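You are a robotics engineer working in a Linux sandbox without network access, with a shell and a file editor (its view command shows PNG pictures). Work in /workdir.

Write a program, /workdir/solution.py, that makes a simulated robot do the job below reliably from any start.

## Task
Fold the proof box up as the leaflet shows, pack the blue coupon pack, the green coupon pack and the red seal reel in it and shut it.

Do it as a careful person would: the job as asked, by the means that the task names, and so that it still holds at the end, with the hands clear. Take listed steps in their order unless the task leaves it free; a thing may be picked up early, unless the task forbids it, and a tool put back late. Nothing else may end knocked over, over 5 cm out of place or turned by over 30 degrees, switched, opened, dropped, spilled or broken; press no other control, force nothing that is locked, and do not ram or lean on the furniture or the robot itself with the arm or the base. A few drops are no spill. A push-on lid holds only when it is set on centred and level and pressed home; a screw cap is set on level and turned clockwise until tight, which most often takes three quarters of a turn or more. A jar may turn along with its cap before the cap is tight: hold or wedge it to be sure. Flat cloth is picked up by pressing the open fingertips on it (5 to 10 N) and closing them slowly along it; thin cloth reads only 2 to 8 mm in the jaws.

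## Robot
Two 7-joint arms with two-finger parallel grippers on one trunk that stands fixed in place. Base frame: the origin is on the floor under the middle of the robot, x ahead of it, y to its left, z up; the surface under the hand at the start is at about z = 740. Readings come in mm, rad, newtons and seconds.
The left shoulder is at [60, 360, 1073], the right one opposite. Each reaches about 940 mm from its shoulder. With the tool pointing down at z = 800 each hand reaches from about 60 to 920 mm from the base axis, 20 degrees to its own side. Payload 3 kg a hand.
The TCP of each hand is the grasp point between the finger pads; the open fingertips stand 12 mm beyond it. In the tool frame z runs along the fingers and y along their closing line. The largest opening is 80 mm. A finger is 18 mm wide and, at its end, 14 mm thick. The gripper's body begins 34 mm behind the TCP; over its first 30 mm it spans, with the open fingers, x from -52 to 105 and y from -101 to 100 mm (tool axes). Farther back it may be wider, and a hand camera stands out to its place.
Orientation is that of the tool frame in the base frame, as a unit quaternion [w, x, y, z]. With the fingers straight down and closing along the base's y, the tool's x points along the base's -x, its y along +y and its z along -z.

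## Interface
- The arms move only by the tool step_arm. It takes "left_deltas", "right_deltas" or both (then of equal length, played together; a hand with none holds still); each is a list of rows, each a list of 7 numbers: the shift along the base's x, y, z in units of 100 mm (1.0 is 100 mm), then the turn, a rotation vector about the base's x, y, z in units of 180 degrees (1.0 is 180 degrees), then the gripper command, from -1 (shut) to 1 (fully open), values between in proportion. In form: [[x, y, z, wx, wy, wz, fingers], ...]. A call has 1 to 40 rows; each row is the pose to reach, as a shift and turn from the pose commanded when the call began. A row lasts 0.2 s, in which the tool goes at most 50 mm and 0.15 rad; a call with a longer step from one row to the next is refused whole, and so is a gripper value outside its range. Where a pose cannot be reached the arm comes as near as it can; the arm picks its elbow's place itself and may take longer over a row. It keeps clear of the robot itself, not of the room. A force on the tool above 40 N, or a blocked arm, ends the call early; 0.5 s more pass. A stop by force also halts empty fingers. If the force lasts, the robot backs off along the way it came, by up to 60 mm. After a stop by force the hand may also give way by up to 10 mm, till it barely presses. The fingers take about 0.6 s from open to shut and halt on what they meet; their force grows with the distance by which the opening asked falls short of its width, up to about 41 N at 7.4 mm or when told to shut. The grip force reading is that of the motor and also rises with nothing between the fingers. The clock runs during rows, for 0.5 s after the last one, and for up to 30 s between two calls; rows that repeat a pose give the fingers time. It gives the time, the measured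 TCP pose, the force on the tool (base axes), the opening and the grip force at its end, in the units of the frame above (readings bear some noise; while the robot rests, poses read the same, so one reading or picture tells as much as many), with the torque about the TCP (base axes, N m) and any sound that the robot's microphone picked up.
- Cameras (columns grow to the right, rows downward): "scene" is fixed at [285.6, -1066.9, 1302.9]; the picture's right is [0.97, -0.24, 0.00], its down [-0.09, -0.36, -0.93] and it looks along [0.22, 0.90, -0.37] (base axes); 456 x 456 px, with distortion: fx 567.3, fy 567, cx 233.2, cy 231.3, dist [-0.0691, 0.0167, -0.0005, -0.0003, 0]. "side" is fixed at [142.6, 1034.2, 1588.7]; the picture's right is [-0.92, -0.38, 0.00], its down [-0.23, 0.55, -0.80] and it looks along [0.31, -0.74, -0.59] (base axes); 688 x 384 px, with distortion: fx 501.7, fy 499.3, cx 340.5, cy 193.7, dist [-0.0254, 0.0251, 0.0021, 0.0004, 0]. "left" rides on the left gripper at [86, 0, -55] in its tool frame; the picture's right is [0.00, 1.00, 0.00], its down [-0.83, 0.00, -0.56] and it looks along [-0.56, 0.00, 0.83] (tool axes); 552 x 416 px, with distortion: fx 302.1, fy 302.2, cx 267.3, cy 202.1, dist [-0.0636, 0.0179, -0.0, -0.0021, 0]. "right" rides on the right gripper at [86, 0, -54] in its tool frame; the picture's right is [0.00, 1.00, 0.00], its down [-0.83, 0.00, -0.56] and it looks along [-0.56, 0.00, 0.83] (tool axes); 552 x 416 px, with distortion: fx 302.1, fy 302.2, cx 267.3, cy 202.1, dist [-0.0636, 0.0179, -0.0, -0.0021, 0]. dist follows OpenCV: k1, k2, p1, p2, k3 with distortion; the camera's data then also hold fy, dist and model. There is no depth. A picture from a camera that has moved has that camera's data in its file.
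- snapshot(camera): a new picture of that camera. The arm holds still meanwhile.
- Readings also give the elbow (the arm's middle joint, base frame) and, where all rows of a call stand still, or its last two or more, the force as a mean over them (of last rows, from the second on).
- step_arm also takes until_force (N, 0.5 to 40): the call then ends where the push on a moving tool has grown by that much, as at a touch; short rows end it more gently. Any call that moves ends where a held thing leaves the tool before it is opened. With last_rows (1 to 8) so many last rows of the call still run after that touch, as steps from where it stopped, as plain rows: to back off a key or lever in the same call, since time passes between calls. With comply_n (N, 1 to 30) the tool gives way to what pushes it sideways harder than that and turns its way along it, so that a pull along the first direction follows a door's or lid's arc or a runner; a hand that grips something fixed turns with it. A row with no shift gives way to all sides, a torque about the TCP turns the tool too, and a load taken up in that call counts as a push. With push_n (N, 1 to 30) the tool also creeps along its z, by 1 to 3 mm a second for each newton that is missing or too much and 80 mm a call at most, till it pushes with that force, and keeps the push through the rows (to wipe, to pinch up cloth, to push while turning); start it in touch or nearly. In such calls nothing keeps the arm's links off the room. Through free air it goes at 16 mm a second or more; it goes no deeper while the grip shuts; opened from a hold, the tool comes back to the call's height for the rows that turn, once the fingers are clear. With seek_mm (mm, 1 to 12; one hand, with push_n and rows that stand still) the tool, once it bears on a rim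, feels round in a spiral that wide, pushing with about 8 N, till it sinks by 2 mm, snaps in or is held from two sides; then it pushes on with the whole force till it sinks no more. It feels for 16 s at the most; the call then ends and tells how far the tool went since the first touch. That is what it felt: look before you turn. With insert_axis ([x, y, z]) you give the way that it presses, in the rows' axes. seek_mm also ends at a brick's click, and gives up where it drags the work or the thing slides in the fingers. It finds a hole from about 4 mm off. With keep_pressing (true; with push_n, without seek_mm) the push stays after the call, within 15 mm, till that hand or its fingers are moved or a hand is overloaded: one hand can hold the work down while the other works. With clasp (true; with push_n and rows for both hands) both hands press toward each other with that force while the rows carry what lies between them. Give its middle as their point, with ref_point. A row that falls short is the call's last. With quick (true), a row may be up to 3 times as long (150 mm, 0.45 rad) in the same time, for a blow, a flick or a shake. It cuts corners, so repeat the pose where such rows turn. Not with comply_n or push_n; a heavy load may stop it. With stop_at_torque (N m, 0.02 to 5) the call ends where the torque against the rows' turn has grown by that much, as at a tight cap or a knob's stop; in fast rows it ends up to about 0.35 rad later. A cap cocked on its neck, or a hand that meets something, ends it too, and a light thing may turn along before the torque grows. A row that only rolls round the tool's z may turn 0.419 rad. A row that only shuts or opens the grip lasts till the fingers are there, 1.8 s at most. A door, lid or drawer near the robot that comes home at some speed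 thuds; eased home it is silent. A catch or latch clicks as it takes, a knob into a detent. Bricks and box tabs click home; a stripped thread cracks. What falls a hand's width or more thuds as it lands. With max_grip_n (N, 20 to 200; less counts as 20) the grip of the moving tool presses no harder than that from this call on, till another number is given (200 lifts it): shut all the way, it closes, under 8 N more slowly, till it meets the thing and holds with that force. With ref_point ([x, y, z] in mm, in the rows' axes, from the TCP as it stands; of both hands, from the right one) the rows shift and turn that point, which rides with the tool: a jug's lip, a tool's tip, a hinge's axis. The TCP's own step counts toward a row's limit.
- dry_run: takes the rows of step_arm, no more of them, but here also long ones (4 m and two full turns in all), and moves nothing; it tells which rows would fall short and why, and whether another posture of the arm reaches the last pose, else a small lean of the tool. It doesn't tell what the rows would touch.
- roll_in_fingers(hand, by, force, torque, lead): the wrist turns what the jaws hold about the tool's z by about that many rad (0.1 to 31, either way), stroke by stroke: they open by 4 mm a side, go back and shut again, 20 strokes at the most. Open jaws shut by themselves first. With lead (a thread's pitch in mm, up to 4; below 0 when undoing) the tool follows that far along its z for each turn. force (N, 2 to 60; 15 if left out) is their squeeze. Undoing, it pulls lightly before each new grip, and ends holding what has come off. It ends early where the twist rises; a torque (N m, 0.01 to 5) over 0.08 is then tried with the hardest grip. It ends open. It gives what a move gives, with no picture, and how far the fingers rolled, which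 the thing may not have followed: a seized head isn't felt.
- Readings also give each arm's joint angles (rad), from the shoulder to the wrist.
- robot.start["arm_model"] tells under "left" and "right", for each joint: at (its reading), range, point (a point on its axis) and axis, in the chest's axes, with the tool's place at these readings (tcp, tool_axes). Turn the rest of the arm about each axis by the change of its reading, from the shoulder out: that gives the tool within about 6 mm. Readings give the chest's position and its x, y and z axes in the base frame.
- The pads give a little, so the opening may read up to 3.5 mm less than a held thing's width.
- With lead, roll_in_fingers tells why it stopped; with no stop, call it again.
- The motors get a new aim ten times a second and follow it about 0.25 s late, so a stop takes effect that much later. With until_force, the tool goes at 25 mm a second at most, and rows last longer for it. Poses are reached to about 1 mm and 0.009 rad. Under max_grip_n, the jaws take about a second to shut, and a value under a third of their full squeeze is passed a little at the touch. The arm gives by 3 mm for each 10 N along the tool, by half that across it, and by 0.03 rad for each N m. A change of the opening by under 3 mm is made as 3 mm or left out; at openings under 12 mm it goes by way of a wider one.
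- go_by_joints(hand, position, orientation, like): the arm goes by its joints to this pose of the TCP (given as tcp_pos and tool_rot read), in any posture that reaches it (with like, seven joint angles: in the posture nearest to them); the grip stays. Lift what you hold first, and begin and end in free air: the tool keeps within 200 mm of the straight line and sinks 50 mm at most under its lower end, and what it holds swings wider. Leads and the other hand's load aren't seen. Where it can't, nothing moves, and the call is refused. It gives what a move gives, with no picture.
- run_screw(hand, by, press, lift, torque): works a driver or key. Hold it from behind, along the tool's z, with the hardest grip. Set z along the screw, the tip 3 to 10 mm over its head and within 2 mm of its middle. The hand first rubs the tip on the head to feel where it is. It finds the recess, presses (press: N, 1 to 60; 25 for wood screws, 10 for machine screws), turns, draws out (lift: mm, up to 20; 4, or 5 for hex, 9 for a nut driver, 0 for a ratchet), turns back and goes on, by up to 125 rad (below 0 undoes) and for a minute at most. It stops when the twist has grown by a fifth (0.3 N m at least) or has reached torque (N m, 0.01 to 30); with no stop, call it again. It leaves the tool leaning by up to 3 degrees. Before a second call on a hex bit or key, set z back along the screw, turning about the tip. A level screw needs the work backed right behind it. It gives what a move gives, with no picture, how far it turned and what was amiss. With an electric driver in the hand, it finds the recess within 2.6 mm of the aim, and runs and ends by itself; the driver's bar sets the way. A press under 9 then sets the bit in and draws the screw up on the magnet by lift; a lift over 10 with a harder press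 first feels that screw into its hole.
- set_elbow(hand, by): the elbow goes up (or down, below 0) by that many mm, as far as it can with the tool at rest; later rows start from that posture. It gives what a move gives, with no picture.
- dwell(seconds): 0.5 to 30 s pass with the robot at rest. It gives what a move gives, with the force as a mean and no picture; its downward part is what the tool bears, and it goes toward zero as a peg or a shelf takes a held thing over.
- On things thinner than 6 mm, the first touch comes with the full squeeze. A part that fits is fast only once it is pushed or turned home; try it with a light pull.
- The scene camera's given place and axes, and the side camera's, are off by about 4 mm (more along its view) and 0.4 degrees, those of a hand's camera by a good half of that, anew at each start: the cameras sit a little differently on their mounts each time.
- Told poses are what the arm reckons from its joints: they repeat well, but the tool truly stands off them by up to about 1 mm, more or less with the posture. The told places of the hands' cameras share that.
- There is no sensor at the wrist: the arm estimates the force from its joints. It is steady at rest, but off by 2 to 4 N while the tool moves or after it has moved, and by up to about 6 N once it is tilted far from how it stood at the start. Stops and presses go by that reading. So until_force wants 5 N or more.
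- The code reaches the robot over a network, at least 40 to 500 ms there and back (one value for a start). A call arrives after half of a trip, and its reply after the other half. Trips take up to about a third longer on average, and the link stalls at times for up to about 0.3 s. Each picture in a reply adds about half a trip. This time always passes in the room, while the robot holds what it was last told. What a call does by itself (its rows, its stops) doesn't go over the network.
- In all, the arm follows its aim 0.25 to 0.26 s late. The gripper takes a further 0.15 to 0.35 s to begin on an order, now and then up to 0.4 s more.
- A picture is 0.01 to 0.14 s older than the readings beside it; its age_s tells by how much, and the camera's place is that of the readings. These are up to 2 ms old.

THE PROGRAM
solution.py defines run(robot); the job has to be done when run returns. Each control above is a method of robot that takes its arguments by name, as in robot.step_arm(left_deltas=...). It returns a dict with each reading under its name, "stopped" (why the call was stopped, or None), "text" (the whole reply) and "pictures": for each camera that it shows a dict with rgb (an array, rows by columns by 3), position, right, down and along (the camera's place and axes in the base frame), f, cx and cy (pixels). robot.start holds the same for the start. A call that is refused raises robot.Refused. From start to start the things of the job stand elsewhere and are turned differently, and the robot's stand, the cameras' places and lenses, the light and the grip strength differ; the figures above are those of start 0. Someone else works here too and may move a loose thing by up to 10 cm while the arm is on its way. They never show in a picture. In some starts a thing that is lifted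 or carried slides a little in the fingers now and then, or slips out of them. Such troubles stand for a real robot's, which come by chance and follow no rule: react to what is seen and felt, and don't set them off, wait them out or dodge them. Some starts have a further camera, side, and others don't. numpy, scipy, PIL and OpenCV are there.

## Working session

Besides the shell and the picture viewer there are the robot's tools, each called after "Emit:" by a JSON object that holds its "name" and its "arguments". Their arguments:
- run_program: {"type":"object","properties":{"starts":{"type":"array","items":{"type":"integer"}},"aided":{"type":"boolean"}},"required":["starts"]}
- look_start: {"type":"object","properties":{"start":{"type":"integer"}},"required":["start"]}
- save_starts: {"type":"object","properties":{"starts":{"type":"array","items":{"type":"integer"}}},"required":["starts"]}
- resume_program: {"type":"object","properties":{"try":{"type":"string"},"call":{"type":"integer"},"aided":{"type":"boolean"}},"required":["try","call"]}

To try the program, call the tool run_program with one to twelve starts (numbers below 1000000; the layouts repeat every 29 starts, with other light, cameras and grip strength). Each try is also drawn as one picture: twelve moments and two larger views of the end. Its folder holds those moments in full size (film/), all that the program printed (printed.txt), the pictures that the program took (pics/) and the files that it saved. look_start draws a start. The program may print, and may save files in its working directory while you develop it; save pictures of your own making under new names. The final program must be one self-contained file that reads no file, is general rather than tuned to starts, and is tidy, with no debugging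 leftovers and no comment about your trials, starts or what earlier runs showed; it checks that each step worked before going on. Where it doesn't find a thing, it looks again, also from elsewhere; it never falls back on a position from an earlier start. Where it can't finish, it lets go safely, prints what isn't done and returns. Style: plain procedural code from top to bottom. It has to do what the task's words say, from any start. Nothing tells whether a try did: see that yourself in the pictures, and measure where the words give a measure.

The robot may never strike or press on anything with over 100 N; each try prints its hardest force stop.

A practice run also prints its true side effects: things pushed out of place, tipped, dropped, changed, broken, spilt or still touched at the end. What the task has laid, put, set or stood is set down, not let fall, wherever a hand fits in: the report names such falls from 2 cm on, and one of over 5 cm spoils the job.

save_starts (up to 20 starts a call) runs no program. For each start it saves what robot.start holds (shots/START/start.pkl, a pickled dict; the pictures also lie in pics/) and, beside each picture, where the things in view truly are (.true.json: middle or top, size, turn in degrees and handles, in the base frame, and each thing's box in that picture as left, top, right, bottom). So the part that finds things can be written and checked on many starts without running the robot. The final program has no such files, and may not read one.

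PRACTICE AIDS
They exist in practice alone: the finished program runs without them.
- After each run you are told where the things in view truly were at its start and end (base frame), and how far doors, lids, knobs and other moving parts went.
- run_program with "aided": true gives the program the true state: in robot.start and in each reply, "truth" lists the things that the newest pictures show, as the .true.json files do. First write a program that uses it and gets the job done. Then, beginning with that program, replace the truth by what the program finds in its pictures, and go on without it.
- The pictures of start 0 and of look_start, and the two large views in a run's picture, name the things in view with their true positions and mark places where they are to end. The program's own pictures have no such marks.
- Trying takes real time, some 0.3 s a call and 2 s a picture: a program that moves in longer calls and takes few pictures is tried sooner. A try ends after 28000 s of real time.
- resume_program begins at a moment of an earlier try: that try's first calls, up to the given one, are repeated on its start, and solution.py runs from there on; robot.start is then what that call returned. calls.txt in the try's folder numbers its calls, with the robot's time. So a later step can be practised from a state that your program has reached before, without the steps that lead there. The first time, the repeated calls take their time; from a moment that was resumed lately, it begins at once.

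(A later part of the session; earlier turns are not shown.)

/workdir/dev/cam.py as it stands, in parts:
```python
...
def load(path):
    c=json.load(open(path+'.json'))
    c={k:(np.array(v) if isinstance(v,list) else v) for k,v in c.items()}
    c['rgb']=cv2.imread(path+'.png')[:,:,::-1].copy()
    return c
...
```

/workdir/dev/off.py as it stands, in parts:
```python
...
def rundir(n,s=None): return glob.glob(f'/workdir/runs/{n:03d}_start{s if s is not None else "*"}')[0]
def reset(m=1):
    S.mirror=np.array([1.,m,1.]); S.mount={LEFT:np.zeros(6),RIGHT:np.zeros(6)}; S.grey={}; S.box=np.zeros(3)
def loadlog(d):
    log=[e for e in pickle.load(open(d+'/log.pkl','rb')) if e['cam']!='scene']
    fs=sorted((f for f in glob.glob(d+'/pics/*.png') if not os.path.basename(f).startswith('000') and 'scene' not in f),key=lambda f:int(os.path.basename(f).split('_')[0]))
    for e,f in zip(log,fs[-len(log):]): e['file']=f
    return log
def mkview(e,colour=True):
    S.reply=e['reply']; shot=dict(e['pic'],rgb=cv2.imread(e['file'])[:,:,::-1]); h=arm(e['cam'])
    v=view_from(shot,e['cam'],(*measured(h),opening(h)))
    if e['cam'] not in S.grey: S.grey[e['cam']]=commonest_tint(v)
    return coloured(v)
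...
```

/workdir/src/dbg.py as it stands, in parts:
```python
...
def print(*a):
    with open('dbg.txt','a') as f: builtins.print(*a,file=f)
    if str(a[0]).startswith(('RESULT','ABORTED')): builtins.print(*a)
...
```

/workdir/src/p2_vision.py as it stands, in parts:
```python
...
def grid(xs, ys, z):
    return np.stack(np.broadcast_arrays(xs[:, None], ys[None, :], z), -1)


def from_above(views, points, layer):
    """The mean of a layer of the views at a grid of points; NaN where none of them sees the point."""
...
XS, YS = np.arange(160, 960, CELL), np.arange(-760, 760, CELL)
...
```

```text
truly, at the start (base frame, mm): proof box middle [379.0, -131.0, 741.0], turned -10.0 degrees; blue coupon pack middle [337.0, 336.0, 750.0], turned -132.0 degrees; proof box inside top [380.0, -129.0, 743.0], turned -10.0 degrees; green coupon pack middle [329.0, 477.0, 750.0], turned -114.0 degrees; red seal reel middle [490.0, -344.0, 751.0], turned -74.0 degrees; leaflet middle [682.0, 134.0, 873.0], turned -83.0 degrees; proof box right front ear middle [474.0, -261.0, 741.0], turned to -0.0 degrees (shut 90.0, open 0.0); proof box right side middle [493.0, -150.0, 741.0], turned to 0.0 degrees (shut 90.0, open 0.0); proof box lid flap middle [433.0, 182.0, 741.0], turned to 0.0 degrees (shut 90.0, open 0.0); proof box right back ear middle [512.0, -41.0, 741.0], turned to 0.0 degrees (shut 90.0, open 0.0); proof box front wall middle [361.0, -240.0, 741.0], turned to -0.0 degrees (shut 90.0, open 0.0); proof box wall top middle [356.0, -267.0, 741.0], turned to -0.0 degrees (shut 90.0, open 0.0); proof box right lid wing middle [521.0, 68.0, 741.0], turned to 0.0 degrees (shut 90.0, open 0.0); proof box inner wall middle [352.0, -293.0, 741.0], turned to 0.0 degrees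 (shut 90.0, open 0.0); proof box lid middle [416.0, 83.0, 741.0], turned to 0.0 degrees (shut 90.0, open 0.0); proof box back wall middle [398.0, -21.0, 741.0], turned to -0.0 degrees (shut 90.0, open 0.0)
truly, at the end (base frame, mm): proof box middle [407.0, -118.0, 741.0], turned -1.0 degrees; blue coupon pack middle [422.0, -77.0, 753.0], turned 180.0 degrees; proof box inside top [407.0, -116.0, 743.0], turned -1.0 degrees; green coupon pack middle [434.0, -147.0, 753.0], turned 1.0 degrees; red seal reel middle [352.0, -137.0, 754.0], turned -67.0 degrees; proof box wall top middle [406.0, -201.0, 790.0], turned to 88.7 degrees (shut 90.0, open 0.0); proof box lid middle [407.0, -111.0, 790.0], turned to 92.6 degrees (shut 90.0, open 0.0); proof box lid flap middle [406.0, -193.0, 770.0], turned to 87.0 degrees (shut 90.0, open 0.0); proof box inner wall middle [406.0, -197.0, 766.0], turned to 90.5 degrees (shut 90.0, open 0.0); proof box front wall middle [406.0, -205.0, 766.0], turned to 89.4 degrees (shut 90.0, open 0.0); proof box right front ear middle [468.0, -202.0, 766.0], turned to 89.6 degrees (shut 90.0, open 0.0); proof box right lid wing middle [494.0, -115.0, 771.0], turned to 88.8 degrees (shut 90.0, open 0.0); proof box left front ear middle [343.0, -200.0, 766.0], turned to 89.6 degrees (shut 90.0, open 0.0); proof box right side middle [498.0, -119.0, 766.0], turned to 89.2 degrees (shut 90.0, open 0.0); proof box left lid wing middle [319.0, -113.0, 771.0], turned to 88.2 degrees (shut 90.0, open 0.0); proof box left side middle [315.0, -117.0, 766.0], turned to 89.2 degrees (shut 90.0, open 0.0)
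truly, parts that move: proof box right front ear turns from 90 (shut) to 0 (open) degrees: -0 at the start, -27.8 to 142.8 on the way, 89.6 at the end; proof box right side turns from 90 (shut) to 0 (open) degrees: 0 at the start, 0 to 146.1 on the way, 89.2 at the end; proof box lid flap turns from 90 (shut) to 0 (open) degrees: 0 at the start, 0 to 122.1 on the way, 87 at the end; proof box right back ear turns from 90 (shut) to 0 (open) degrees: 0 at the start, -27.8 to 153.9 on the way, 89.4 at the end; proof box front wall turns from 90 (shut) to 0 (open) degrees: -0 at the start, -0.1 to 91.4 on the way, 89.4 at the end; proof box wall top turns from 90 (shut) to 0 (open) degrees: -0 at the start, -0 to 97 on the way, 88.7 at the end; proof box right lid wing turns from 90 (shut) to 0 (open) degrees: 0 at the start, 0 to 152.1 on the way, 88.8 at the end; proof box inner wall turns from 90 (shut) to 0 (open) degrees: 0 at the start, 0 to 107.4 on the way, 90.5 at the end
RESULT None

start 51: the program ran to its end; ended at 774 s after 481 calls; force stops 0; side effects: none; picture: runs/106_start51/film.png
truly, at the start (base frame, mm): proof box middle [510.0, -61.0, 741.0], turned 1.0 degrees; blue coupon pack middle [429.0, 335.0, 750.0], turned 130.0 degrees; proof box inside top [510.0, -59.0, 743.0], turned 1.0 degrees; green coupon pack middle [721.0, 280.0, 750.0], turned 160.0 degrees; red seal reel middle [462.0, -420.0, 751.0], turned 150.0 degrees; leaflet middle [796.0, -173.0, 873.0], turned -97.0 degrees; proof box right front ear middle [627.0, -172.0, 741.0], turned to -0.0 degrees (shut 90.0, open 0.0); proof box wall top middle [512.0, -199.0, 741.0], turned to -0.0 degrees (shut 90.0, open 0.0); proof box inner wall middle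 [512.0, -226.0, 741.0], turned to 0.0 degrees (shut 90.0, open 0.0); proof box lid flap middle [506.0, 257.0, 741.0], turned to 0.0 degrees (shut 90.0, open 0.0); proof box front wall middle [511.0, -171.0, 741.0], turned to -0.0 degrees (shut 90.0, open 0.0); proof box right lid wing middle [613.0, 160.0, 741.0], turned to 0.0 degrees (shut 90.0, open 0.0); proof box lid middle [507.0, 156.0, 741.0], turned to 0.0 degrees (shut 90.0, open 0.0); proof box right side middle [626.0, -59.0, 741.0], turned to 0.0 degrees (shut 90.0, open 0.0); proof box left front ear middle [396.0, -175.0, 741.0], turned to -0.0 degrees (shut 90.0, open 0.0); proof box left lid wing middle [402.0, 157.0, 741.0], turned to 0.0 degrees (shut 90.0, open 0.0)
truly, at the end (base frame, mm): proof box middle [505.0, -115.0, 741.0], turned 1.0 degrees; blue coupon pack middle [519.0, -72.0, 753.0], turned -178.0 degrees; proof box inside top [505.0, -113.0, 743.0], turned 1.0 degrees; green coupon pack middle [534.0, -141.0, 753.0], turned -179.0 degrees; red seal reel middle [451.0, -135.0, 754.0], turned 152.0 degrees; proof box wall top middle [506.0, -198.0, 790.0], turned to 89.5 degrees (shut 90.0, open 0.0); proof box lid middle [505.0, -108.0, 789.0], turned to 92.6 degrees (shut 90.0, open 0.0); proof box lid flap middle [506.0, -190.0, 770.0], turned to 86.9 degrees (shut 90.0, open 0.0); proof box inner wall middle [506.0, -194.0, 766.0], turned to 89.7 degrees (shut 90.0, open 0.0); proof box front wall middle [507.0, -202.0, 766.0], turned to 89.4 degrees (shut 90.0, open 0.0); proof box right front ear middle [569.0, -197.0, 766.0], turned to 89.6 degrees (shut 90.0, open 0.0); proof box right lid wing middle [592.0, -109.0, 771.0], turned to 88.9 degrees (shut 90.0, open 0.0);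 proof box left front ear middle [444.0, -199.0, 766.0], turned to 89.6 degrees (shut 90.0, open 0.0); proof box right side middle [597.0, -113.0, 766.0], turned to 89.2 degrees (shut 90.0, open 0.0); proof box left lid wing middle [417.0, -112.0, 771.0], turned to 88.0 degrees (shut 90.0, open 0.0); proof box left side middle [413.0, -117.0, 766.0], turned to 89.2 degrees (shut 90.0, open 0.0)
truly, parts that move: proof box right front ear turns from 90 (shut) to 0 (open) degrees: -0 at the start, -25.9 to 143.9 on the way, 89.6 at the end; proof box wall top turns from 90 (shut) to 0 (open) degrees: -0 at the start, -0 to 97.8 on the way, 89.5 at the end; proof box inner wall turns from 90 (shut) to 0 (open) degrees: 0 at the start, 0 to 107.6 on the way, 89.7 at the end; proof box lid flap turns from 90 (shut) to 0 (open) degrees: 0 at the start, 0 to 119.1 on the way, 86.9 at the end; proof box front wall turns from 90 (shut) to 0 (open) degrees: -0 at the start, -0 to 91.2 on the way, 89.4 at the end; proof box right lid wing turns from 90 (shut) to 0 (open) degrees: 0 at the start, 0 to 152.3 on the way, 88.9 at the end; proof box lid turns from 90 (shut) to 0 (open) degrees: 0 at the start, -0.1 to 92.7 on the way, 92.6 at the end; proof box right side turns from 90 (shut) to 0 (open) degrees: 0 at the start, 0 to 145.4 on the way, 89.2 at the end
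RESULT None

start 41: the program ran to its end; ended at 787 s after 428 calls; force stops 0; side effects: none; picture: runs/106_start41/film.png
truly, at the start (base frame, mm): proof box middle [548.0, -133.0, 741.0], turned 24.0 degrees; blue coupon pack middle [536.0, 328.0, 750.0], turned 10.0 degrees; proof box inside top [547.0, -132.0, 743.0], turned 24.0 degrees; green coupon pack middle [809.0, 259.0, 750.0], turned 40.0 degrees; red seal reel middle [561.0, -519.0, 751.0], turned -153.0 degrees; proof box right lid wing middle [555.0, 110.0, 741.0], turned to 0.0 degrees (shut 90.0, open 0.0); proof box left front ear middle [488.0, -283.0, 741.0], turned to -0.0 degrees (shut 90.0, open 0.0); proof box lid flap middle [419.0, 157.0, 741.0], turned to 0.0 degrees (shut 90.0, open 0.0); proof box front wall middle [593.0, -234.0, 741.0], turned to -0.0 degrees (shut 90.0, open 0.0); proof box wall top middle [604.0, -259.0, 741.0], turned to -0.0 degrees (shut 90.0, open 0.0); proof box inner wall middle [615.0, -284.0, 741.0], turned to -0.0 degrees (shut 90.0, open 0.0); proof box right back ear middle [609.0, 14.0, 741.0], turned to 0.0 degrees (shut 90.0, open 0.0); proof box lid middle [460.0, 65.0, 741.0], turned to -0.0 degrees (shut 90.0, open 0.0); proof box left side middle [442.0, -180.0, 741.0], turned to 0.0 degrees (shut 90.0, open 0.0); proof box right front ear middle [699.0, -189.0, 741.0], turned to -0.0 degrees (shut 90.0, open 0.0); proof box back wall middle [503.0, -32.0, 741.0], turned to -0.0 degrees (shut 90.0, open 0.0)
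truly, at the end (base frame, mm): proof box middle [560.0, -115.0, 741.0], turned 1.0 degrees; blue coupon pack middle [573.0, -71.0, 753.0], turned 2.0 degrees; proof box inside top [560.0, -113.0, 743.0], turned 1.0 degrees; green coupon pack middle [588.0, -141.0, 753.0], turned 1.0 degrees; red seal reel middle [506.0, -133.0, 754.0], turned -155.0 degrees; proof box wall top middle [562.0, -198.0, 790.0], turned to 89.4 degrees (shut 90.0, open 0.0); proof box lid middle [560.0, -107.0, 789.0], turned to 92.7 degrees (shut 90.0, open 0.0); proof box lid flap middle [561.0, -190.0, 770.0], turned to 86.9 degrees (shut 90.0, open 0.0); proof box inner wall middle [562.0, -194.0, 766.0], turned to 89.8 degrees (shut 90.0, open 0.0); proof box front wall middle [562.0, -201.0, 766.0], turned to 89.4 degrees (shut 90.0, open 0.0); proof box right front ear middle [624.0, -196.0, 766.0], turned to 89.6 degrees (shut 90.0, open 0.0); proof box right lid wing middle [647.0, -109.0, 771.0], turned to 89.3 degrees (shut 90.0, open 0.0); proof box left front ear middle [499.0, -199.0, 766.0], turned to 89.6 degrees (shut 90.0, open 0.0); proof box right side middle [652.0, -112.0, 766.0], turned to 89.2 degrees (shut 90.0, open 0.0); proof box left lid wing middle [472.0, -113.0, 771.0], turned to 88.4 degrees (shut 90.0, open 0.0); proof box left side middle [468.0, -117.0, 766.0], turned to 89.2 degrees (shut 90.0, open 0.0)
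truly, parts that move: proof box right lid wing turns from 90 (shut) to 0 (open) degrees: 0 at the start, 0 to 152.6 on the way, 89.3 at the end; proof box left front ear turns from 90 (shut) to 0 (open) degrees: -0 at the start, -21.5 to 144.3 on the way, 89.6 at the end; proof box lid flap turns from 90 (shut) to 0 (open) degrees: 0 at the start, 0 to 117.3 on the way, 86.9 at the end; proof box front wall turns from 90 (shut) to 0 (open) degrees: -0 at the start, -0 to 91.3 on the way, 89.4 at the end; proof box wall top turns from 90 (shut) to 0 (open) degrees: -0 at the start, -0 to 97.6 on the way, 89.4 at the end; proof box inner wall turns from 90 (shut) to 0 (open) degrees: -0 at the start, -0 to 107.8 on the way, 89.8 at the end; proof box right back ear turns from 90 (shut) to 0 (open) degrees: 0 at the start, -25.9 to 152.3 on the way, 89.4 at the end; proof box lid turns from 90 (shut) to 0 (open) degrees: -0 at the start, -0.3 to 92.7 on the way, 92.7 at the end
RESULT None

start 32: the program ran to its end; ended at 790 s after 448 calls; force stops 1, the hardest at 40 N; side effects: none; picture: runs/106_start32/film.png
truly, at the start (base frame, mm): proof box middle [687.0, -70.0, 741.0], turned 11.0 degrees; blue coupon pack middle [582.0, 476.0, 750.0], turned 107.0 degrees; proof box inside top [686.0, -69.0, 743.0], turned 11.0 degrees; green coupon pack middle [789.0, 371.0, 750.0], turned 68.0 degrees; red seal reel middle [589.0, -322.0, 751.0], turned 131.0 degrees; proof box left side middle [573.0, -92.0, 741.0], turned to 0.0 degrees (shut 90.0, open 0.0); proof box left front ear middle [595.0, -202.0, 741.0], turned to -0.0 degrees (shut 90.0, open 0.0); proof box lid flap middle [627.0, 241.0, 741.0], turned to 0.0 degrees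 (shut 90.0, open 0.0); proof box front wall middle [708.0, -179.0, 741.0], turned to -0.0 degrees (shut 90.0, open 0.0); proof box left back ear middle [553.0, 16.0, 741.0], turned to 0.0 degrees (shut 90.0, open 0.0); proof box wall top middle [713.0, -206.0, 741.0], turned to -0.0 degrees (shut 90.0, open 0.0); proof box inner wall middle [718.0, -232.0, 741.0], turned to 0.0 degrees (shut 90.0, open 0.0); proof box lid middle [646.0, 142.0, 741.0], turned to 0.0 degrees (shut 90.0, open 0.0); proof box back wall middle [666.0, 38.0, 741.0], turned to -0.0 degrees (shut 90.0, open 0.0); proof box right lid wing middle [749.0, 165.0, 741.0], turned to 0.0 degrees (shut 90.0, open 0.0); proof box left lid wing middle [542.0, 125.0, 741.0], turned to 0.0 degrees (shut 90.0, open 0.0)
truly, at the end (base frame, mm): proof box middle [581.0, -122.0, 741.0], turned 1.0 degrees; proof box inside top [581.0, -121.0, 743.0], turned 1.0 degrees; green coupon pack middle [609.0, -152.0, 753.0], turned -179.0 degrees; red seal reel middle [528.0, -145.0, 754.0], turned 132.0 degrees; proof box wall top middle [582.0, -206.0, 790.0], turned to 88.7 degrees (shut 90.0, open 0.0); proof box lid middle [581.0, -115.0, 790.0], turned to 92.6 degrees (shut 90.0, open 0.0); proof box lid flap middle [582.0, -198.0, 770.0], turned to 87.0 degrees (shut 90.0, open 0.0); proof box inner wall middle [582.0, -202.0, 766.0], turned to 90.4 degrees (shut 90.0, open 0.0); proof box front wall middle [582.0, -209.0, 766.0], turned to 89.4 degrees (shut 90.0, open 0.0); proof box right front ear middle [645.0, -205.0, 766.0], turned to 89.6 degrees (shut 90.0, open 0.0); proof box right lid wing middle [668.0, -117.0, 771.0], turned to 88.7 degrees (shut 90.0, open 0.0); proof box left front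 ear middle [519.0, -207.0, 766.0], turned to 89.6 degrees (shut 90.0, open 0.0); proof box right side middle [673.0, -121.0, 766.0], turned to 89.2 degrees (shut 90.0, open 0.0); proof box left lid wing middle [493.0, -120.0, 771.0], turned to 88.8 degrees (shut 90.0, open 0.0); proof box left side middle [489.0, -124.0, 766.0], turned to 89.2 degrees (shut 90.0, open 0.0); proof box back wall middle [580.0, -35.0, 766.0], turned to 87.3 degrees (shut 90.0, open 0.0)
truly, parts that move: proof box left side turns from 90 (shut) to 0 (open) degrees: 0 at the start, 0 to 145.6 on the way, 89.2 at the end; proof box left front ear turns from 90 (shut) to 0 (open) degrees: -0 at the start, -26.6 to 145.3 on the way, 89.6 at the end; proof box lid flap turns from 90 (shut) to 0 (open) degrees: 0 at the start, 0 to 123.8 on the way, 87 at the end; proof box front wall turns from 90 (shut) to 0 (open) degrees: -0 at the start, -0 to 91.2 on the way, 89.4 at the end; proof box left back ear turns from 90 (shut) to 0 (open) degrees: 0 at the start, -26.5 to 151.8 on the way, 89.4 at the end; proof box wall top turns from 90 (shut) to 0 (open) degrees: -0 at the start, -0 to 97.2 on the way, 88.7 at the end; proof box inner wall turns from 90 (shut) to 0 (open) degrees: 0 at the start, 0 to 107.8 on the way, 90.4 at the end; proof box lid turns from 90 (shut) to 0 (open) degrees: 0 at the start, -0.2 to 92.7 on the way, 92.6 at the end
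RESULT None
```

```bash
cd /workdir; for s in 53 57 52 32; do echo "== $s"; grep -n "TROUBLE\|thud\|limit\|out of reach\|^[a-z ]*: the " runs/106_start$s/dbg.txt | cut -c1-230; done; echo; echo == 46; cut -c1-330 runs/106_start46/dbg.txt; echo == 40; tail -n 42 runs/106_start40/dbg.txt | cut -c1-330
```

```text
== 53
37:  #443 [692] shut/swing_lid/let_up stopped in row 3 (right hand): the force on the tool passed its limit at 40 N (the readings are from ('r', [504.0, -204.0, 805.0], [-2.0, 0.8, 3.4])
== 57
10:  #158 [256] persist/fold_ears/turn_ear_in stopped in row 3 (left hand): the force on the tool passed its limit at 40 N (the readings are from  ('r', [581.0, -26.0, 784.0], [-0.4, -0.4, -0.5])
11:fold ears: stopped in row 3 (left hand): the force on the tool passed its limit at 40 N (the readings are from after the stop); the commanded pose is now the measured one
12:  TROUBLE 158 [('fold_ears', 1008), ('turn_ear_in', 988), ('go', 176), ('move', 171)]
30:pack blue coupon pack: the blue coupon pack is not where it was
31:  TROUBLE 385 [('pack', 754), ('pick', 706), ('sight_closely', 1472), ('sight_closely', 695)]
== 52
4:  #31 [39] do_the_job/persist/slide_box stopped in row 7 (right hand): the force on the tool passed its limit at 40 N (the readings are from ('l', [421.0, 116.0, 755.0], [-0.3, 1.1, 0.2]) ('r', [360.0, -239.0, 757.0], [-2.4, -0.
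5:slide box: stopped in row 7 (right hand): the force on the tool passed its limit at 40 N (the readings are from after the stop); the commanded pose is now the measured one
6:  TROUBLE 31 [('slide_box', 831), ('move', 171)]
10:  #89 [120] fold_lengthwise/fold/let_up stopped in row 3 (right hand): the force on the tool passed its limit at 40 N (the readings are from ('r', [439.0, -114.0, 757.0], [-0.9, -0.3, -0.9])
38:pack green coupon pack: the green coupon pack has moved
39:  TROUBLE 384 [('pack', 754), ('pick', 721)]
== 32
6:  #79 [124] fold_lengthwise/fold/let_up stopped in row 3 (right hand): the force on the tool passed its limit at 40 N (the readings are from ('r', [610.0, -118.0, 757.0], [2.0, -0.9, -0.2])

== 46
#12 take_stock/take_stock: [545.7 -36.6  38.8] err [-0.2 -1.  -0.1] |  | TRUE 
stock: goal [ 400 -114    0] edge 188.0 {'blue': [477.0, 382.0], 'gree': [700.0, 463.0], 'red ': [598.0, -281.0]}
  #16 sight red  [ 599.  -279.1] 0 err (array([-1. ,  0.9]), 751, 6)
  #38 go_by_joints right 
#40 slide_box: [ 404.6 -122.     0.8] err [-0.6 -0.4 -0.1] |  | TRUE 
  #45 go_by_joints right 
  #49 go_by_joints right 
  #54 go_by_joints right 
#56 calibrate_cameras: [ 405.3 -121.4    0.8] err [ 0.2  0.2 -0.1] |  | TRUE 
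  #86 [141] fold_lengthwise/fold/let_up stopped in row 3 (right hand): the force on the tool passed its limit at 40 N (the readings are from ('r', [446.0, -120.0, 758.0], [0.7, -0.6, 2.6])
  #89 go_by_joints left 
#91 fold_side/fold_lengthwise: [ 410.1 -120.5    0.7] err [ 0.3  0.1 -0. ] | ns=88 | TRUE lbe=-13 lfe=-13 ls=87
fold side far side: the box was not felt
  TROUBLE 95 [('fold_side', 958), ('fold_lengthwise', 947), ('hold', 848)]
#104 persist: [ 410.1 -120.5    0.7] err [ 0.4  0.1 -0.2] | ns=88 | TRUE 
fold side far side: the box was not felt
  TROUBLE 108 [('fold_side', 958), ('fold_lengthwise', 947), ('hold', 848)]
#117 persist: [ 409.5 -120.6    0.7] err [-0.1  0.2 -0.2] | ns=88 | TRUE 
fold side far side: the box was not felt
  TROUBLE 121 [('fold_side', 958), ('fold_lengthwise', 947), ('hold', 848)]
#130 persist: [ 409.5 -120.5    0.7] err [ 0.4  0.2 -0.1] | ns=88 | TRUE 
fold side far side: the box was not felt
  TROUBLE 134 [('fold_side', 958), ('fold_lengthwise', 947), ('hold', 848)]
  #142 go_by_joints left 
#144 persist: [ 409.2 -120.6    0.6] err [ 0.1  0.2 -0.2] | ns=88 | TRUE 
RESULT the far side is not up; the box is not folded, packed or shut
== 40
#80 fold_side/fold_lengthwise: [ 566.3 -112.8   -0.2] err [0.7 1.1 0.2] | ns=87 | TRUE lbe=-12 lfe=-12 ls=86
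#109 fold_side/fold_lengthwise: [ 566.4 -114.8   -0.4] err [0.7 0.9 0.2] | ns=86 fs=87 | TRUE rbe=-11 rfe=-11 rs=86
#151 fold_ears: [ 568.4 -114.1    0. ] err [0.8 1.3 0.3] | ns=87 fs=87 | TRUE lfe=81 rbe=87 rfe=82
#179 raise_front: [ 568.2 -114.1   -0.3] err [0.5 1.1 0.3] | fw=17 ns=86 fs=87 | TRUE fw=13 wt=8
  #197 [313] persist/roll_front/latch stopped in row 11 (right hand): the force on the tool changed by as much as was asked; the commanded heard: click, click ('r', [568.0, -197.0, 759.0], [-0.9, -0.2, -1.2])
#205 roll_front: [ 568.4 -114.3   -0.4] err [0.6 0.9 0.2] |  | TRUE fw=89 iw=91 lfe=90 ls=89 rfe=90 rs=89 wt=88
  #228 back_wall_seen 35 true 35 45.5
  #241 go_by_joints left 
#243 fold_back_wall: [ 569.9 -117.4   -0.7] err [0.5 1.  0.3] | bw=3 lid=7 | TRUE lid=7
  #273 go_by_joints right 
#275 fold_wing/fold_lengthwise: [ 571.4 -118.    -0.4] err [0.4 0.9 0.2] | bw=2 lid=7 nw=90 | TRUE llw=89 lid=5
#285 slide_box: [ 561.8 -113.9    0.3] err [0.5 1.  0.4] | bw=1 lid=7 nw=90 | TRUE 
#314 fold_wing/fold_lengthwise: [ 561.9 -113.1    0.4] err [0.5 1.  0.3] | bw=1 lid=7 nw=90 fw=90 | TRUE rlw=90
#343 fold_flap: [ 563.  -113.7    0.6] err [0.4 0.6 0.3] | bw=1 lid=7 flap=66 nw=90 fw=90 | TRUE lf=67
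#346 pack: [ 562.8 -113.6    0.6] err [0.2 0.7 0.3] | bw=1 lid=7 flap=66 nw=90 fw=90 | TRUE 
  #349 sight blue [493.4 314.7] -9 err (array([-0.6,  0.7]), 750, 0)
  #363 sight blue [576.9 -72.5] 0 err (array([-1.1, -0.5]), 753, 0)
#368 pack: [ 563.2 -113.9    0.6] err [0.6 0.7 0.3] | bw=1 lid=8 flap=65 nw=90 fw=90 | TRUE 
#371 pack: [ 563.1 -113.8    0.6] err [0.5 0.8 0.3] | bw=1 lid=8 flap=66 nw=90 fw=90 | TRUE 
  #375 sight gree [622.6 422.3] -75 err (array([-1.4,  0.3]), 750, -1)
  #389 sight gree [ 589.9 -139.2] 2 err (array([-1.1, -0.2]), 753, 1)
#394 pack: [ 562.9 -113.8    0.5] err [0.3 0.8 0.2] | bw=1 lid=7 flap=67 nw=89 fw=90 | TRUE 
#397 pack: [ 563.2 -113.7    0.5] err [0.6 0.9 0.3] | bw=1 lid=8 flap=66 nw=90 fw=90 | TRUE 
  #400 sight red  [ 525.5 -395.5] 45 err (array([1.5, 1.5]), 751, -85)
  #413 sight red  [ 509.9 -129.2] -90 err (array([-0.1,  1.8]), 754, -40)
#417 pack: [ 563.2 -113.7    0.6] err [0.5 0.9 0.3] | bw=1 lid=8 flap=66 nw=90 fw=90 | TRUE 
  #428 back_wall_seen 25 true 23 53.7
  #430 [684] shut/swing_lid/push_back_wall_up stopped in row 16 (left hand): the force on the tool passed its limit at 46 N (the readings are from ('l', [564.0, 2.0, 805.0], [-1.4, 0.8, -2.1])
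shut: stopped in row 16 (left hand): the force on the tool passed its limit at 46 N (the readings are from after the stop); the commanded pose is now the measured one
  TROUBLE 430 [('shut', 1250), ('swing_lid', 1225), ('push_back_wall_up', 1171), ('go', 176), ('move', 171)]
#439 persist: [ 566.8 -143.3    0.5] err [0.5 0.9 0.6] | bw=16 lid=20 flap=61 nw=90 fw=90 | TRUE lid=19
  #450 back_wall_seen 30 true 31 44.9
  #452 [719] shut/swing_lid/push_back_wall_up stopped in row 16 (left hand): the force on the tool passed its limit at 46 N (the readings are from ('l', [567.0, -29.0, 805.0], [-1.4, -0.5, -2.1])
shut: stopped in row 16 (left hand): the force on the tool passed its limit at 46 N (the readings are from after the stop); the commanded pose is now the measured one
  TROUBLE 452 [('shut', 1250), ('swing_lid', 1225), ('push_back_wall_up', 1171), ('go', 176), ('move', 171)]
#461 persist: [ 569.2 -173.4    0.4] err [0.4 0.7 0.4] | bw=19 lid=20 flap=66 nw=90 fw=91 | TRUE 
  #472 back_wall_seen 35 true 31 43.6
  #474 [755] shut/swing_lid/push_back_wall_up stopped in row 17 (right hand): the force on the tool passed its limit at 40 N (the readings are fro ('l', [572.0, -64.0, 802.0], [-2.5, -0.5, -2.0])
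shut: stopped in row 17 (right hand): the force on the tool passed its limit at 40 N (the readings are from after the stop); the commanded pose is now the measured one
  TROUBLE 474 [('shut', 1250), ('swing_lid', 1225), ('push_back_wall_up', 1171), ('go', 176), ('move', 171)]
#483 persist: [ 573.  -207.9    0.2] err [0.6 0.4 0.5] | bw=21 lid=20 flap=67 nw=90 fw=91 | TRUE 
RESULT the lid is not shut
```

```bash
cd /workdir; cat dev/ears.py; cat dev/m.py; python3 dev/ears.py 106_start40 'left back ear' 'right back ear' 'back wall' 'lid' 'left side' 'right side' | cut -c1-200 | tail -n 70; sed -n 88,96p runs/106_start46/calls.txt | cut -c1-300
```

```text
import pickle,sys,glob
for d in sorted(glob.glob('runs/%s_start*'%sys.argv[1])):
    try: L=pickle.load(open(d+'/log.pkl','rb'))
    except Exception as e: continue
    out=[];last={}
    for e in L:
        if not e['truth']: continue
        for t in e['truth']:
            n=t['name'].replace('proof box ','')
            if n in sys.argv[2:]:
                k=''.join(x[0] for x in n.split()); v=round(t['now'],1)
                if abs(v-last.get(k,0))>0.6: out.append(f"{e['call']}:{k}={v}"); last[k]=v
    print(d[5:],' '.join(out))
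import sys,glob,cv2,numpy as np,os
# usage: m.py cols scale spec...   spec = RUN[_start]:idx,a-b,...
cols=int(sys.argv[1]); sc=float(sys.argv[2]); fs=[]
for spec in sys.argv[3:]:
    r,idx=spec.split(':')
    if r=='last': ds=sorted(glob.glob('runs/*'))[-1:]
    elif '_' in r: a,b=r.split('_'); ds=glob.glob(f'runs/{int(a):03d}_start{b}')
    else: ds=sorted(glob.glob(f'runs/{int(r):03d}_*'))
    for d in ds:
        allf=sorted((f for f in glob.glob(d+'/pics/*.png') if not os.path.basename(f).startswith('000')),key=lambda f:int(os.path.basename(f).split('_')[0]))
        for a in idx.split(','):
            if a[0]=='c': fs+=glob.glob(d+f'/pics/{int(a[1:]):03d}_*.png')
            elif a[0]=='f': fs.append(sorted(glob.glob(d+'/film/*'))[int(a[1:])])
            elif '..' in a: i,j=a.split('..'); fs+=allf[int(i) if i else None:int(j) if j else None]
            else: fs.append(allf[int(a)])
ims=[]
for f in fs:
    im=cv2.imread(f)
    if '_left' in f or '_right' in f: im=im[::-1,::-1]
    im=np.clip(im*min(2.0,125/max(1,np.median(im))),0,255).astype(np.uint8)
    im=cv2.resize(im,None,fx=sc,fy=sc,interpolation=cv2.INTER_CUBIC if sc>1 else cv2.INTER_AREA)
    cv2.putText(im,f.split('/')[1].split('start')[1]+':'+os.path.basename(f)[:-4],(4,16),0,0.5,(0,255,255),2); ims.append(im)
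H=max(i.shape[0] for i in ims); Wd=max(i.shape[1] for i in ims)
rows=(len(ims)+cols-1)//cols
o=np.zeros((rows*H,cols*Wd,3),np.uint8)
for k,i in enumerate(ims): o[k//cols*H:k//cols*H+i.shape[0],k%cols*Wd:k%cols*Wd+i.shape[1]]=i
cv2.imwrite('dev/a.png',o); print(o.shape,len(ims))
88 145.2 s step_arm
89 148.6 s go_by_joints
90 148.6 s snapshot
91 148.7 s snapshot
92 151.6 s step_arm
93 152.8 s step_arm
94 153.8 s step_arm
95 155.7 s step_arm
96 155.8 s snapshot
```

View /workdir/runs/106_start46/film.png

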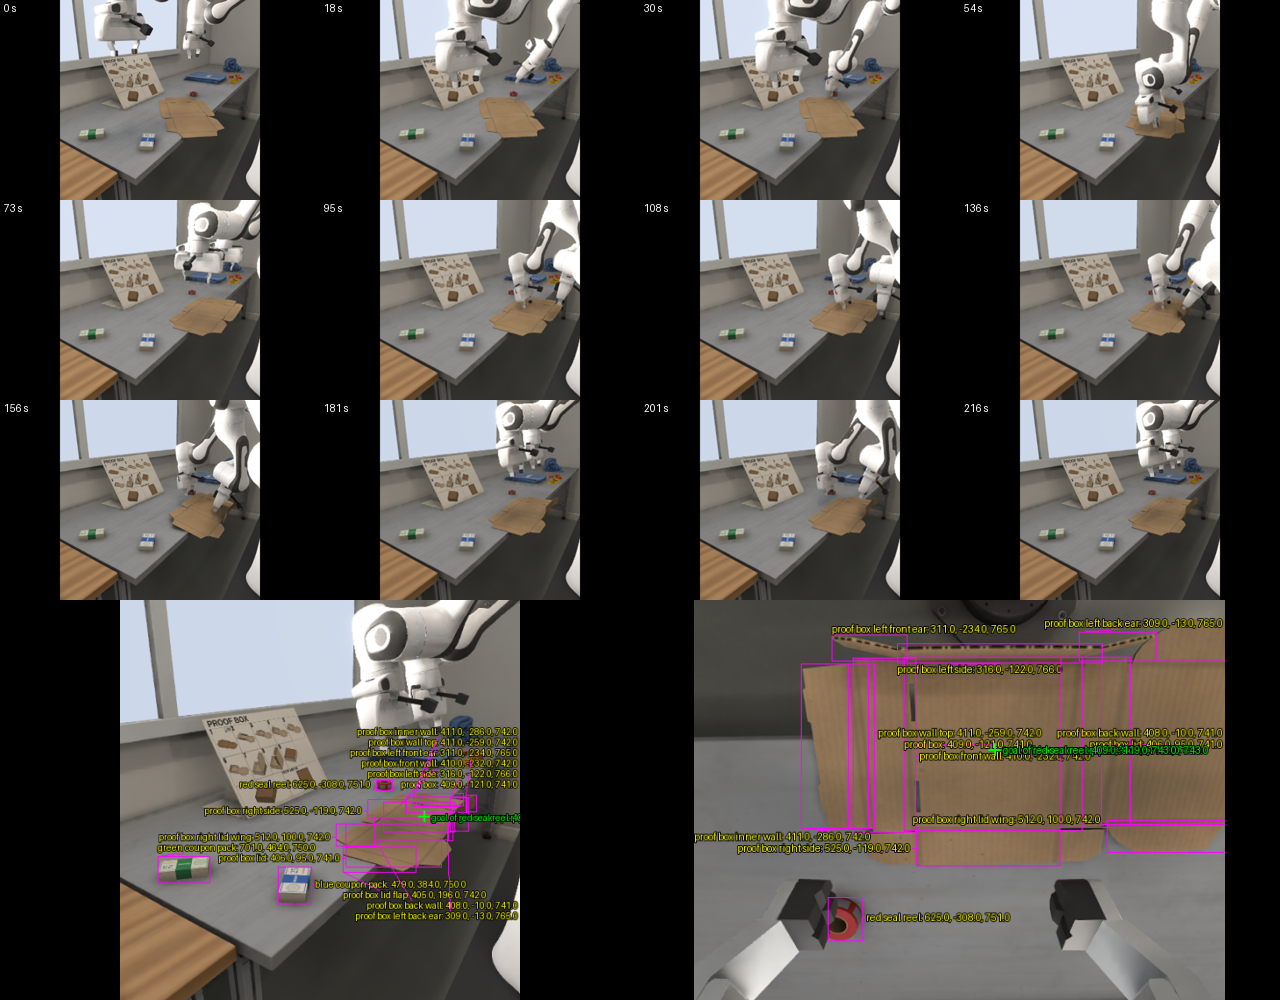

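```bash
cd /workdir; cat dev/off.py; cat dev/t_find.py | head -40; grep -h "stock" runs/10[56]_start*/dbg.txt runs/091_start*/dbg.txt -H | sed 's/{.*//' ; python3 - <<'E'
import pickle
L=pickle.load(open('runs/106_start40/log.pkl','rb')); last={}
for e in L:
    o=[]
    for t in e['truth'] or []:
        n=t['name'].replace('proof box ','')
        if n in ('left back ear','right back ear','back wall','lid','left side','right side'):
            v=round(t['now'],1)
            if abs(v-last.get(n,0))>0.4: o.append(f'{n}={v}'); last[n]=v
    if o: print(e['call'],e['who'][-30:],*o)
E
```

```text
# offline helpers: exec the program parts, rebuild views from a run's log
import pickle,glob,os,sys,time,json
for f in ('p1_motion','p2_vision','p3_steps'):
    if os.path.exists(f'/workdir/src/{f}.py'): exec(open(f'/workdir/src/{f}.py').read())
np.set_printoptions(suppress=True,precision=1,linewidth=170)
def rundir(n,s=None): return glob.glob(f'/workdir/runs/{n:03d}_start{s if s is not None else "*"}')[0]
def reset(m=1):
    S.mirror=np.array([1.,m,1.]); S.mount={LEFT:np.zeros(6),RIGHT:np.zeros(6)}; S.grey={}; S.box=np.zeros(3)
def loadlog(d):
    log=[e for e in pickle.load(open(d+'/log.pkl','rb')) if e['cam']!='scene']
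    fs=sorted((f for f in glob.glob(d+'/pics/*.png') if not os.path.basename(f).startswith('000') and 'scene' not in f),key=lambda f:int(os.path.basename(f).split('_')[0]))
    for e,f in zip(log,fs[-len(log):]): e['file']=f
    return log
def mkview(e,colour=True):
    S.reply=e['reply']; shot=dict(e['pic'],rgb=cv2.imread(e['file'])[:,:,::-1]); h=arm(e['cam'])
    v=view_from(shot,e['cam'],(*measured(h),opening(h)))
    if e['cam'] not in S.grey: S.grey[e['cam']]=commonest_tint(v)
    return coloured(v)
NAMES={'front wall':'front wall','wall top':'wall top','inner wall':'inner wall','back wall':'back wall','lid':'lid','flap':'lid flap'}
def truthof(es):
    T={}
    for e in es:
        for t in e['truth'] or []: T[t['name'].replace('proof box ','')]=t
    return T
PIV={'right side':(91.5,0),'left side':(-91.5,0),'front wall':(0,-86.5),'back wall':(0,86.5)}
def tbox(T):
    m=S.mirror[1]
    P=[(0,0)] if 'proof box' in T else []; Q=[T['proof box']['centre'][:2]] if P else []
    for n in PIV:
        if n in T: P.append(PIV[n]); Q.append(T[n]['pivot'][:2])
    if 'lid' in T and abs(T.get('back wall',{'now':9})['now'])<3: P.append((0,134.5)); Q.append(T['lid']['pivot'][:2])
    if 'lid flap' in T and abs(T['lid flap']['pivot'][2]-741.5)<8: P.append((0,297.7)); Q.append(T['lid flap']['pivot'][:2])
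    if len(P)<3: return np.full(3,np.nan)
    P=np.array(P,float)@[1,1j]; Q=np.array(Q,float)@[1,1j]
    e=np.sum((Q-Q.mean())*np.conj(P-P.mean())); e/=abs(e); o=Q.mean()-e*P.mean(); yaw=np.degrees(np.angle(e))
    if m<0: yaw=(180-yaw+180)%360-180
    return np.array([o.real,o.imag*m,yaw])
def tangles(T):
    a={n:0. for n in PANELS}
    for n,k in NAMES.items():
        if k in T: a[n]=T[k]['now']
    for s,k in zip(('near','far'),('left','right')[::int(S.mirror[1])]):
        for n,q in (('side','side'),('front ear','front ear'),('back ear','back ear'),('wing','lid wing')):
            if f'{k} {q}' in T: a[f'{s} {n}']=T[f'{k} {q}']['now']
    return a
FLAT={n:0. for n in PANELS}
def draw(v,box,angles,sc=2):
    im=np.clip(v.rgb[...,::-1]*min(2,125/np.median(v.rgb)),0,255).astype(np.uint8); im[v.clear==0]//=2
    im=cv2.resize(im,None,fx=sc,fy=sc,interpolation=cv2.INTER_CUBIC)
    pl=fold_up(box,angles); e=edges_seen(v,pl,4)
    for n,(R,t) in pl.items():
        P=PRISMS[n][len(PRISMS[n])//2:]@R.T+t
        Q=np.concatenate([a+(b-a)*np.linspace(0,1,8)[:,None] for a,b in zip(P,np.roll(P,-1,0))])
        cv2.polylines(im,[np.int32(((pixels(v,Q)+.5)*sc-.5)*16)],True,(255,255,0),1,cv2.LINE_AA,4)
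    for p in through_lens(v,e.target): cv2.circle(im,tuple(np.int32((p+.5)*sc)),2,(0,0,255),-1)
    return im[::-1,::-1]
exec(open('/workdir/dev/off.py').read())
for d in sorted(glob.glob('/workdir/runs/091_start*'))+sorted(glob.glob('/workdir/runs/074_start*'))+sorted(glob.glob('/workdir/runs/066_start*')):
    log=loadlog(d); reset()
    views=[mkview(e) for e in log[:6]]; T=truthof(log[:6])
    box=search_box(views,FLAT,(550,0,0),(300,380,180)); b,an,sh=fit_box(views,box,FLAT,[])
    print(d[-12:],box,b,tbox(T),round(sh,2))
runs/105_start0/dbg.txt:#13 take_stock/take_stock: [572.9  46.6 -25.4] err [-1.1  0.4 -0.3] |  | TRUE 
runs/105_start0/dbg.txt:stock: goal [ 560. -114.    0.] edge 400.0 
runs/105_start1/dbg.txt:#12 take_stock/take_stock: [386.9  30.5   2.9] err [-2.3 -1.7 -0.2] |  | TRUE 
runs/105_start1/dbg.txt:stock: goal [ 436. -114.    0.] edge 240.0 
runs/105_start19/dbg.txt:#12 take_stock/take_stock: [ 505.8 -219.9  -15.7] err [ 0.8 -0.2 -0.2] |  | TRUE 
runs/105_start19/dbg.txt:stock: goal [ 504. -114.    0.] edge 344.0 
runs/105_start2/dbg.txt:#13 take_stock/take_stock: [ 471.6 -185.1  -16.7] err [1.5 0.9 0.1] |  | TRUE 
runs/105_start2/dbg.txt:stock: goal [ 500 -114    0] edge 296.0 
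runs/105_start20/dbg.txt:#12 take_stock/take_stock: [ 484.7 -173.    23.4] err [ 1.4 -0.3 -0. ] |  | TRUE 
runs/105_start20/dbg.txt:stock: goal [ 476. -114.    0.] edge 300.0 
runs/105_start26/dbg.txt:#13 take_stock/take_stock: [653.6 -23.5   1.5] err [-0.2 -0.   0. ] |  | TRUE 
runs/105_start26/dbg.txt:stock: goal [ 570 -114    0] edge 448.0 
runs/105_start27/dbg.txt:#12 take_stock/take_stock: [611.7 -24.6  49.9] err [-2.2  1.8 -0.2] |  | TRUE 
runs/105_start27/dbg.txt:stock: goal [ 560. -114.    0.] edge 400.0 
runs/105_start4/dbg.txt:#12 take_stock/take_stock: [ 588.7 -153.    26.5] err [ 0.4 -0.4  0.2] |  | TRUE 
runs/105_start4/dbg.txt:stock: goal [ 570 -114    0] edge 448.0 
runs/105_start5/dbg.txt:#12 take_stock/take_stock: [538.7 -46.8 -14.3] err [-0.8  2.4  0. ] |  | TRUE 
runs/105_start5/dbg.txt:stock: goal [ 556. -114.    0.] edge 396.0 
runs/105_start6/dbg.txt:#12 take_stock/take_stock: [539.8  10.8  28.4] err [-0.6  3.2 -0.1] |  | TRUE 
runs/105_start6/dbg.txt:stock: goal [ 556. -114.    0.] edge 396.0 
runs/105_start8/dbg.txt:#12 take_stock/take_stock: [ 452.3 -193.9   -6.2] err [ 1.1 -0.4 -0.1] |  | TRUE 
runs/105_start8/dbg.txt:stock: goal [ 440. -114.    0.] edge 252.0 
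runs/105_start9/dbg.txt:#13 take_stock/take_stock: [446.6 -10.6 -20.2] err [-2.3  1.6 -0. ] |  | TRUE 
runs/105_start9/dbg.txt:stock: goal [ 476. -114.    0.] edge 296.0 
runs/106_start32/dbg.txt:#12 take_stock/take_stock: [687.2 -71.1  10.9] err [ 0.5 -0.9  0. ] |  | TRUE 
runs/106_start32/dbg.txt:stock: goal [ 570 -114    0] edge 448.0 
runs/106_start39/dbg.txt:#21 take_stock/take_stock: [ 542.9 -121.5   -8.7] err [-3.9 -0.  -0.2] |  | TRUE 
runs/106_start39/dbg.txt:stock: goal [ 500 -114    0] edge 340.0 
runs/106_start40/dbg.txt:#12 take_stock/take_stock: [ 627.2 -114.9   -0.3] err [-0.7  0.7 -0.1] |  | TRUE 
runs/106_start40/dbg.txt:stock: goal [ 560. -114.    0.] edge 400.0 
runs/106_start41/dbg.txt:#12 take_stock/take_stock: [ 547.8 -130.2   23.8] err [-0.   2.8 -0.2] |  | TRUE 
runs/106_start41/dbg.txt:stock: goal [ 552. -114.    0.] edge 392.0 
runs/106_start43/dbg.txt:#13 take_stock/take_stock: [494.8 -32.1 -29.2] err [-2.4  0.6  0.1] |  | TRUE 
runs/106_start43/dbg.txt:stock: goal [ 500 -114    0] edge 340.0 
runs/106_start44/dbg.txt:#12 take_stock/take_stock: [539.  -57.    2.4] err [-1.8  1.6  0. ] |  | TRUE 
runs/106_start44/dbg.txt:stock: goal [ 500 -114    0] edge 188.0 
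runs/106_start46/dbg.txt:#12 take_stock/take_stock: [545.7 -36.6  38.8] err [-0.2 -1.  -0.1] |  | TRUE 
runs/106_start46/dbg.txt:stock: goal [ 400 -114    0] edge 188.0 
runs/106_start50/dbg.txt:#12 take_stock/take_stock: [ 427.7 -173.2   -8.8] err [ 1.3  1.3 -0.3] |  | TRUE 
runs/106_start50/dbg.txt:stock: goal [ 500 -114    0] edge 296.0 
runs/106_start51/dbg.txt:#12 take_stock/take_stock: [510.5 -59.4   0.8] err [0.4 1.3 0. ] |  | TRUE 
runs/106_start51/dbg.txt:stock: goal [ 496. -114.    0.] edge 296.0 
runs/106_start52/dbg.txt:#12 take_stock/take_stock: [ 380.2 -132.3   -9.7] err [ 0.8 -1.7  0. ] |  | TRUE 
runs/106_start52/dbg.txt:stock: goal [ 400 -114    0] edge 244.0 
runs/106_start53/dbg.txt:#12 take_stock/take_stock: [456.8 -14.6   3.3] err [-0.4 -0.7  0. ] |  | TRUE 
runs/106_start53/dbg.txt:stock: goal [ 500 -114    0] edge 340.0 
runs/106_start57/dbg.txt:#12 take_stock/take_stock: [ 550.3 -105.4   19.9] err [0.7 1.  0.1] |  | TRUE 
runs/106_start57/dbg.txt:stock: goal [ 496. -114.    0.] edge 296.0 
runs/091_start1/dbg.txt:#12 take_stock/take_stock: [387.   30.4   2.9] err [-2.2 -1.8 -0.3] |  | TRUE 
runs/091_start1/dbg.txt:stock: goal [ 436. -114.    0.] edge 240.0 
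runs/091_start13/dbg.txt:#12 take_stock/take_stock: [530.5  57.3 -32.2] err [ 1.8 -0.2  0.2] |  | TRUE 
runs/091_start13/dbg.txt:stock: goal [ 508. -114.    0.] edge 348.0 
runs/091_start16/dbg.txt:#12 take_stock/take_stock: [ 608.5 -224.9  -13. ] err [ 1.1 -1.4 -0.1] |  | TRUE 
runs/091_start16/dbg.txt:stock: goal [ 504. -114.    0.] edge 344.0 
runs/091_start18/dbg.txt:#13 take_stock/take_stock: [ 629.8 -155.    -7.3] err [0.8 1.5 0. ] |  | TRUE 
runs/091_start18/dbg.txt:stock: goal [ 570 -114    0] edge 448.0 
runs/091_start19/dbg.txt:#12 take_stock/take_stock: [ 505.8 -220.   -15.7] err [ 0.8 -0.3 -0.2] |  | TRUE 
runs/091_start19/dbg.txt:stock: goal [ 504. -114.    0.] edge 344.0 
runs/091_start25/dbg.txt:#12 take_stock/take_stock: [434.2 -99.2 -10.2] err [ 0.   0.8 -0. ] |  | TRUE 
runs/091_start25/dbg.txt:stock: goal [ 460. -114.    0.] edge 296.0 
runs/091_start26/dbg.txt:#13 take_stock/take_stock: [653.6 -23.8   1.6] err [-0.2 -0.4  0. ] |  | TRUE 
runs/091_start26/dbg.txt:stock: goal [ 570 -114    0] edge 448.0 
runs/091_start3/dbg.txt:#12 take_stock/take_stock: [686.7 -68.4  10.9] err [0.  1.7 0.1] |  | TRUE 
runs/091_start3/dbg.txt:stock: goal [ 570 -114    0] edge 448.0 
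runs/091_start4/dbg.txt:#12 take_stock/take_stock: [ 588.6 -153.    26.5] err [ 0.3 -0.3  0.2] |  | TRUE 
runs/091_start4/dbg.txt:stock: goal [ 570 -114    0] edge 448.0 
runs/091_start7/dbg.txt:#12 take_stock/take_stock: [ 497.3 -152.5   29.5] err [-0.9  0.2 -0.2] |  | TRUE 
runs/091_start7/dbg.txt:stock: goal [ 504. -114.    0.] edge 344.0 
79 fold_lengthwise/locate/locate left side=86.3 left back ear=-12.0
108 fold_lengthwise/locate/locate right side=86.0 right back ear=-10.9
150 fold_ears/locate/locate right side=86.4 right back ear=87.3
178 raise_front/locate/locate left side=85.3
204 roll_front/locate/locate right side=89.1 left side=89.1 right back ear=86.7
227 /back_wall_seen/back_wall_seen lid=45.4
242 fold_back_wall/locate/locate lid=6.7
274 fold_lengthwise/locate/locate lid=4.9
284 slide_box/locate/locate lid=4.5
342 fold_flap/locate/locate lid=4.9
349 ck/sight_closely/sight_closely back wall=2.5 left back ear=87.2
427 /back_wall_seen/back_wall_seen lid=53.8
438 persist/locate/locate lid=19.2
449 /back_wall_seen/back_wall_seen lid=44.9
460 persist/locate/locate lid=19.8
471 /back_wall_seen/back_wall_seen lid=43.6
482 persist/locate/locate lid=20.1
```

```bash
cd /workdir; cat > dev/t_edge.py <<'E'
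exec(open('/workdir/dev/off.py').read())
ims=[]
for d in [rundir(106,44),rundir(106,46),rundir(106,52),rundir(105,4),rundir(105,27),rundir(106,43)]:
    log=loadlog(d); reset()
    views=[mkview(e) for e in log[:6]]
    g=grid(np.arange(60,960,4.),YS,0)
    rgb=np.stack([from_above(views,g,lambda v:v.rgb[...,c]) for c in (2,1,0)],-1)
    im=np.nan_to_num(rgb)[::-1,::-1]; im=np.ascontiguousarray(np.uint8(np.clip(im*125/np.median(im[im>0]),0,255)))
    im=cv2.resize(im,None,fx=1.5,fy=1.5); cv2.putText(im,d[-11:],(5,20),0,0.6,(0,255,255),2); ims.append(im)
    light = from_above(views, grid(XS[XS < 560], YS[abs(YS) < 480], 0), lambda view: view.log[..., 1])
    step=np.median(np.nan_to_num(light[4:] - light[:-4]),axis=1)
    print(d[-11:],[(int(XS[i+2]),round(float(step[i]),2)) for i in range(1,len(step)-1) if abs(step[i])>0.05 and abs(step[i])>=abs(step[i-1:i+2]).max()])
cv2.imwrite('dev/a.png',np.vstack([np.hstack(ims[i:i+2]) for i in (0,2,4)]))
E
python3 dev/t_edge.py
```

```text
106_start44 [(188, 1.3), (296, 0.06), (348, 0.06), (356, 0.06), (380, -0.1), (392, 0.26), (440, -0.06)]
106_start46 [(188, 0.99), (296, 0.07), (356, 0.12), (392, 0.17), (400, 0.18)]
106_start52 [(192, 0.91), (248, 0.66)]
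/105_start4 [(196, 0.81), (372, 0.09), (400, -0.14), (420, -0.11), (448, 0.54)]
105_start27 [(188, 1.12), (264, 0.09), (296, 0.1), (376, -0.05), (396, 0.26)]
106_start43 [(184, 1.15), (300, 0.07), (340, 0.41)]
```

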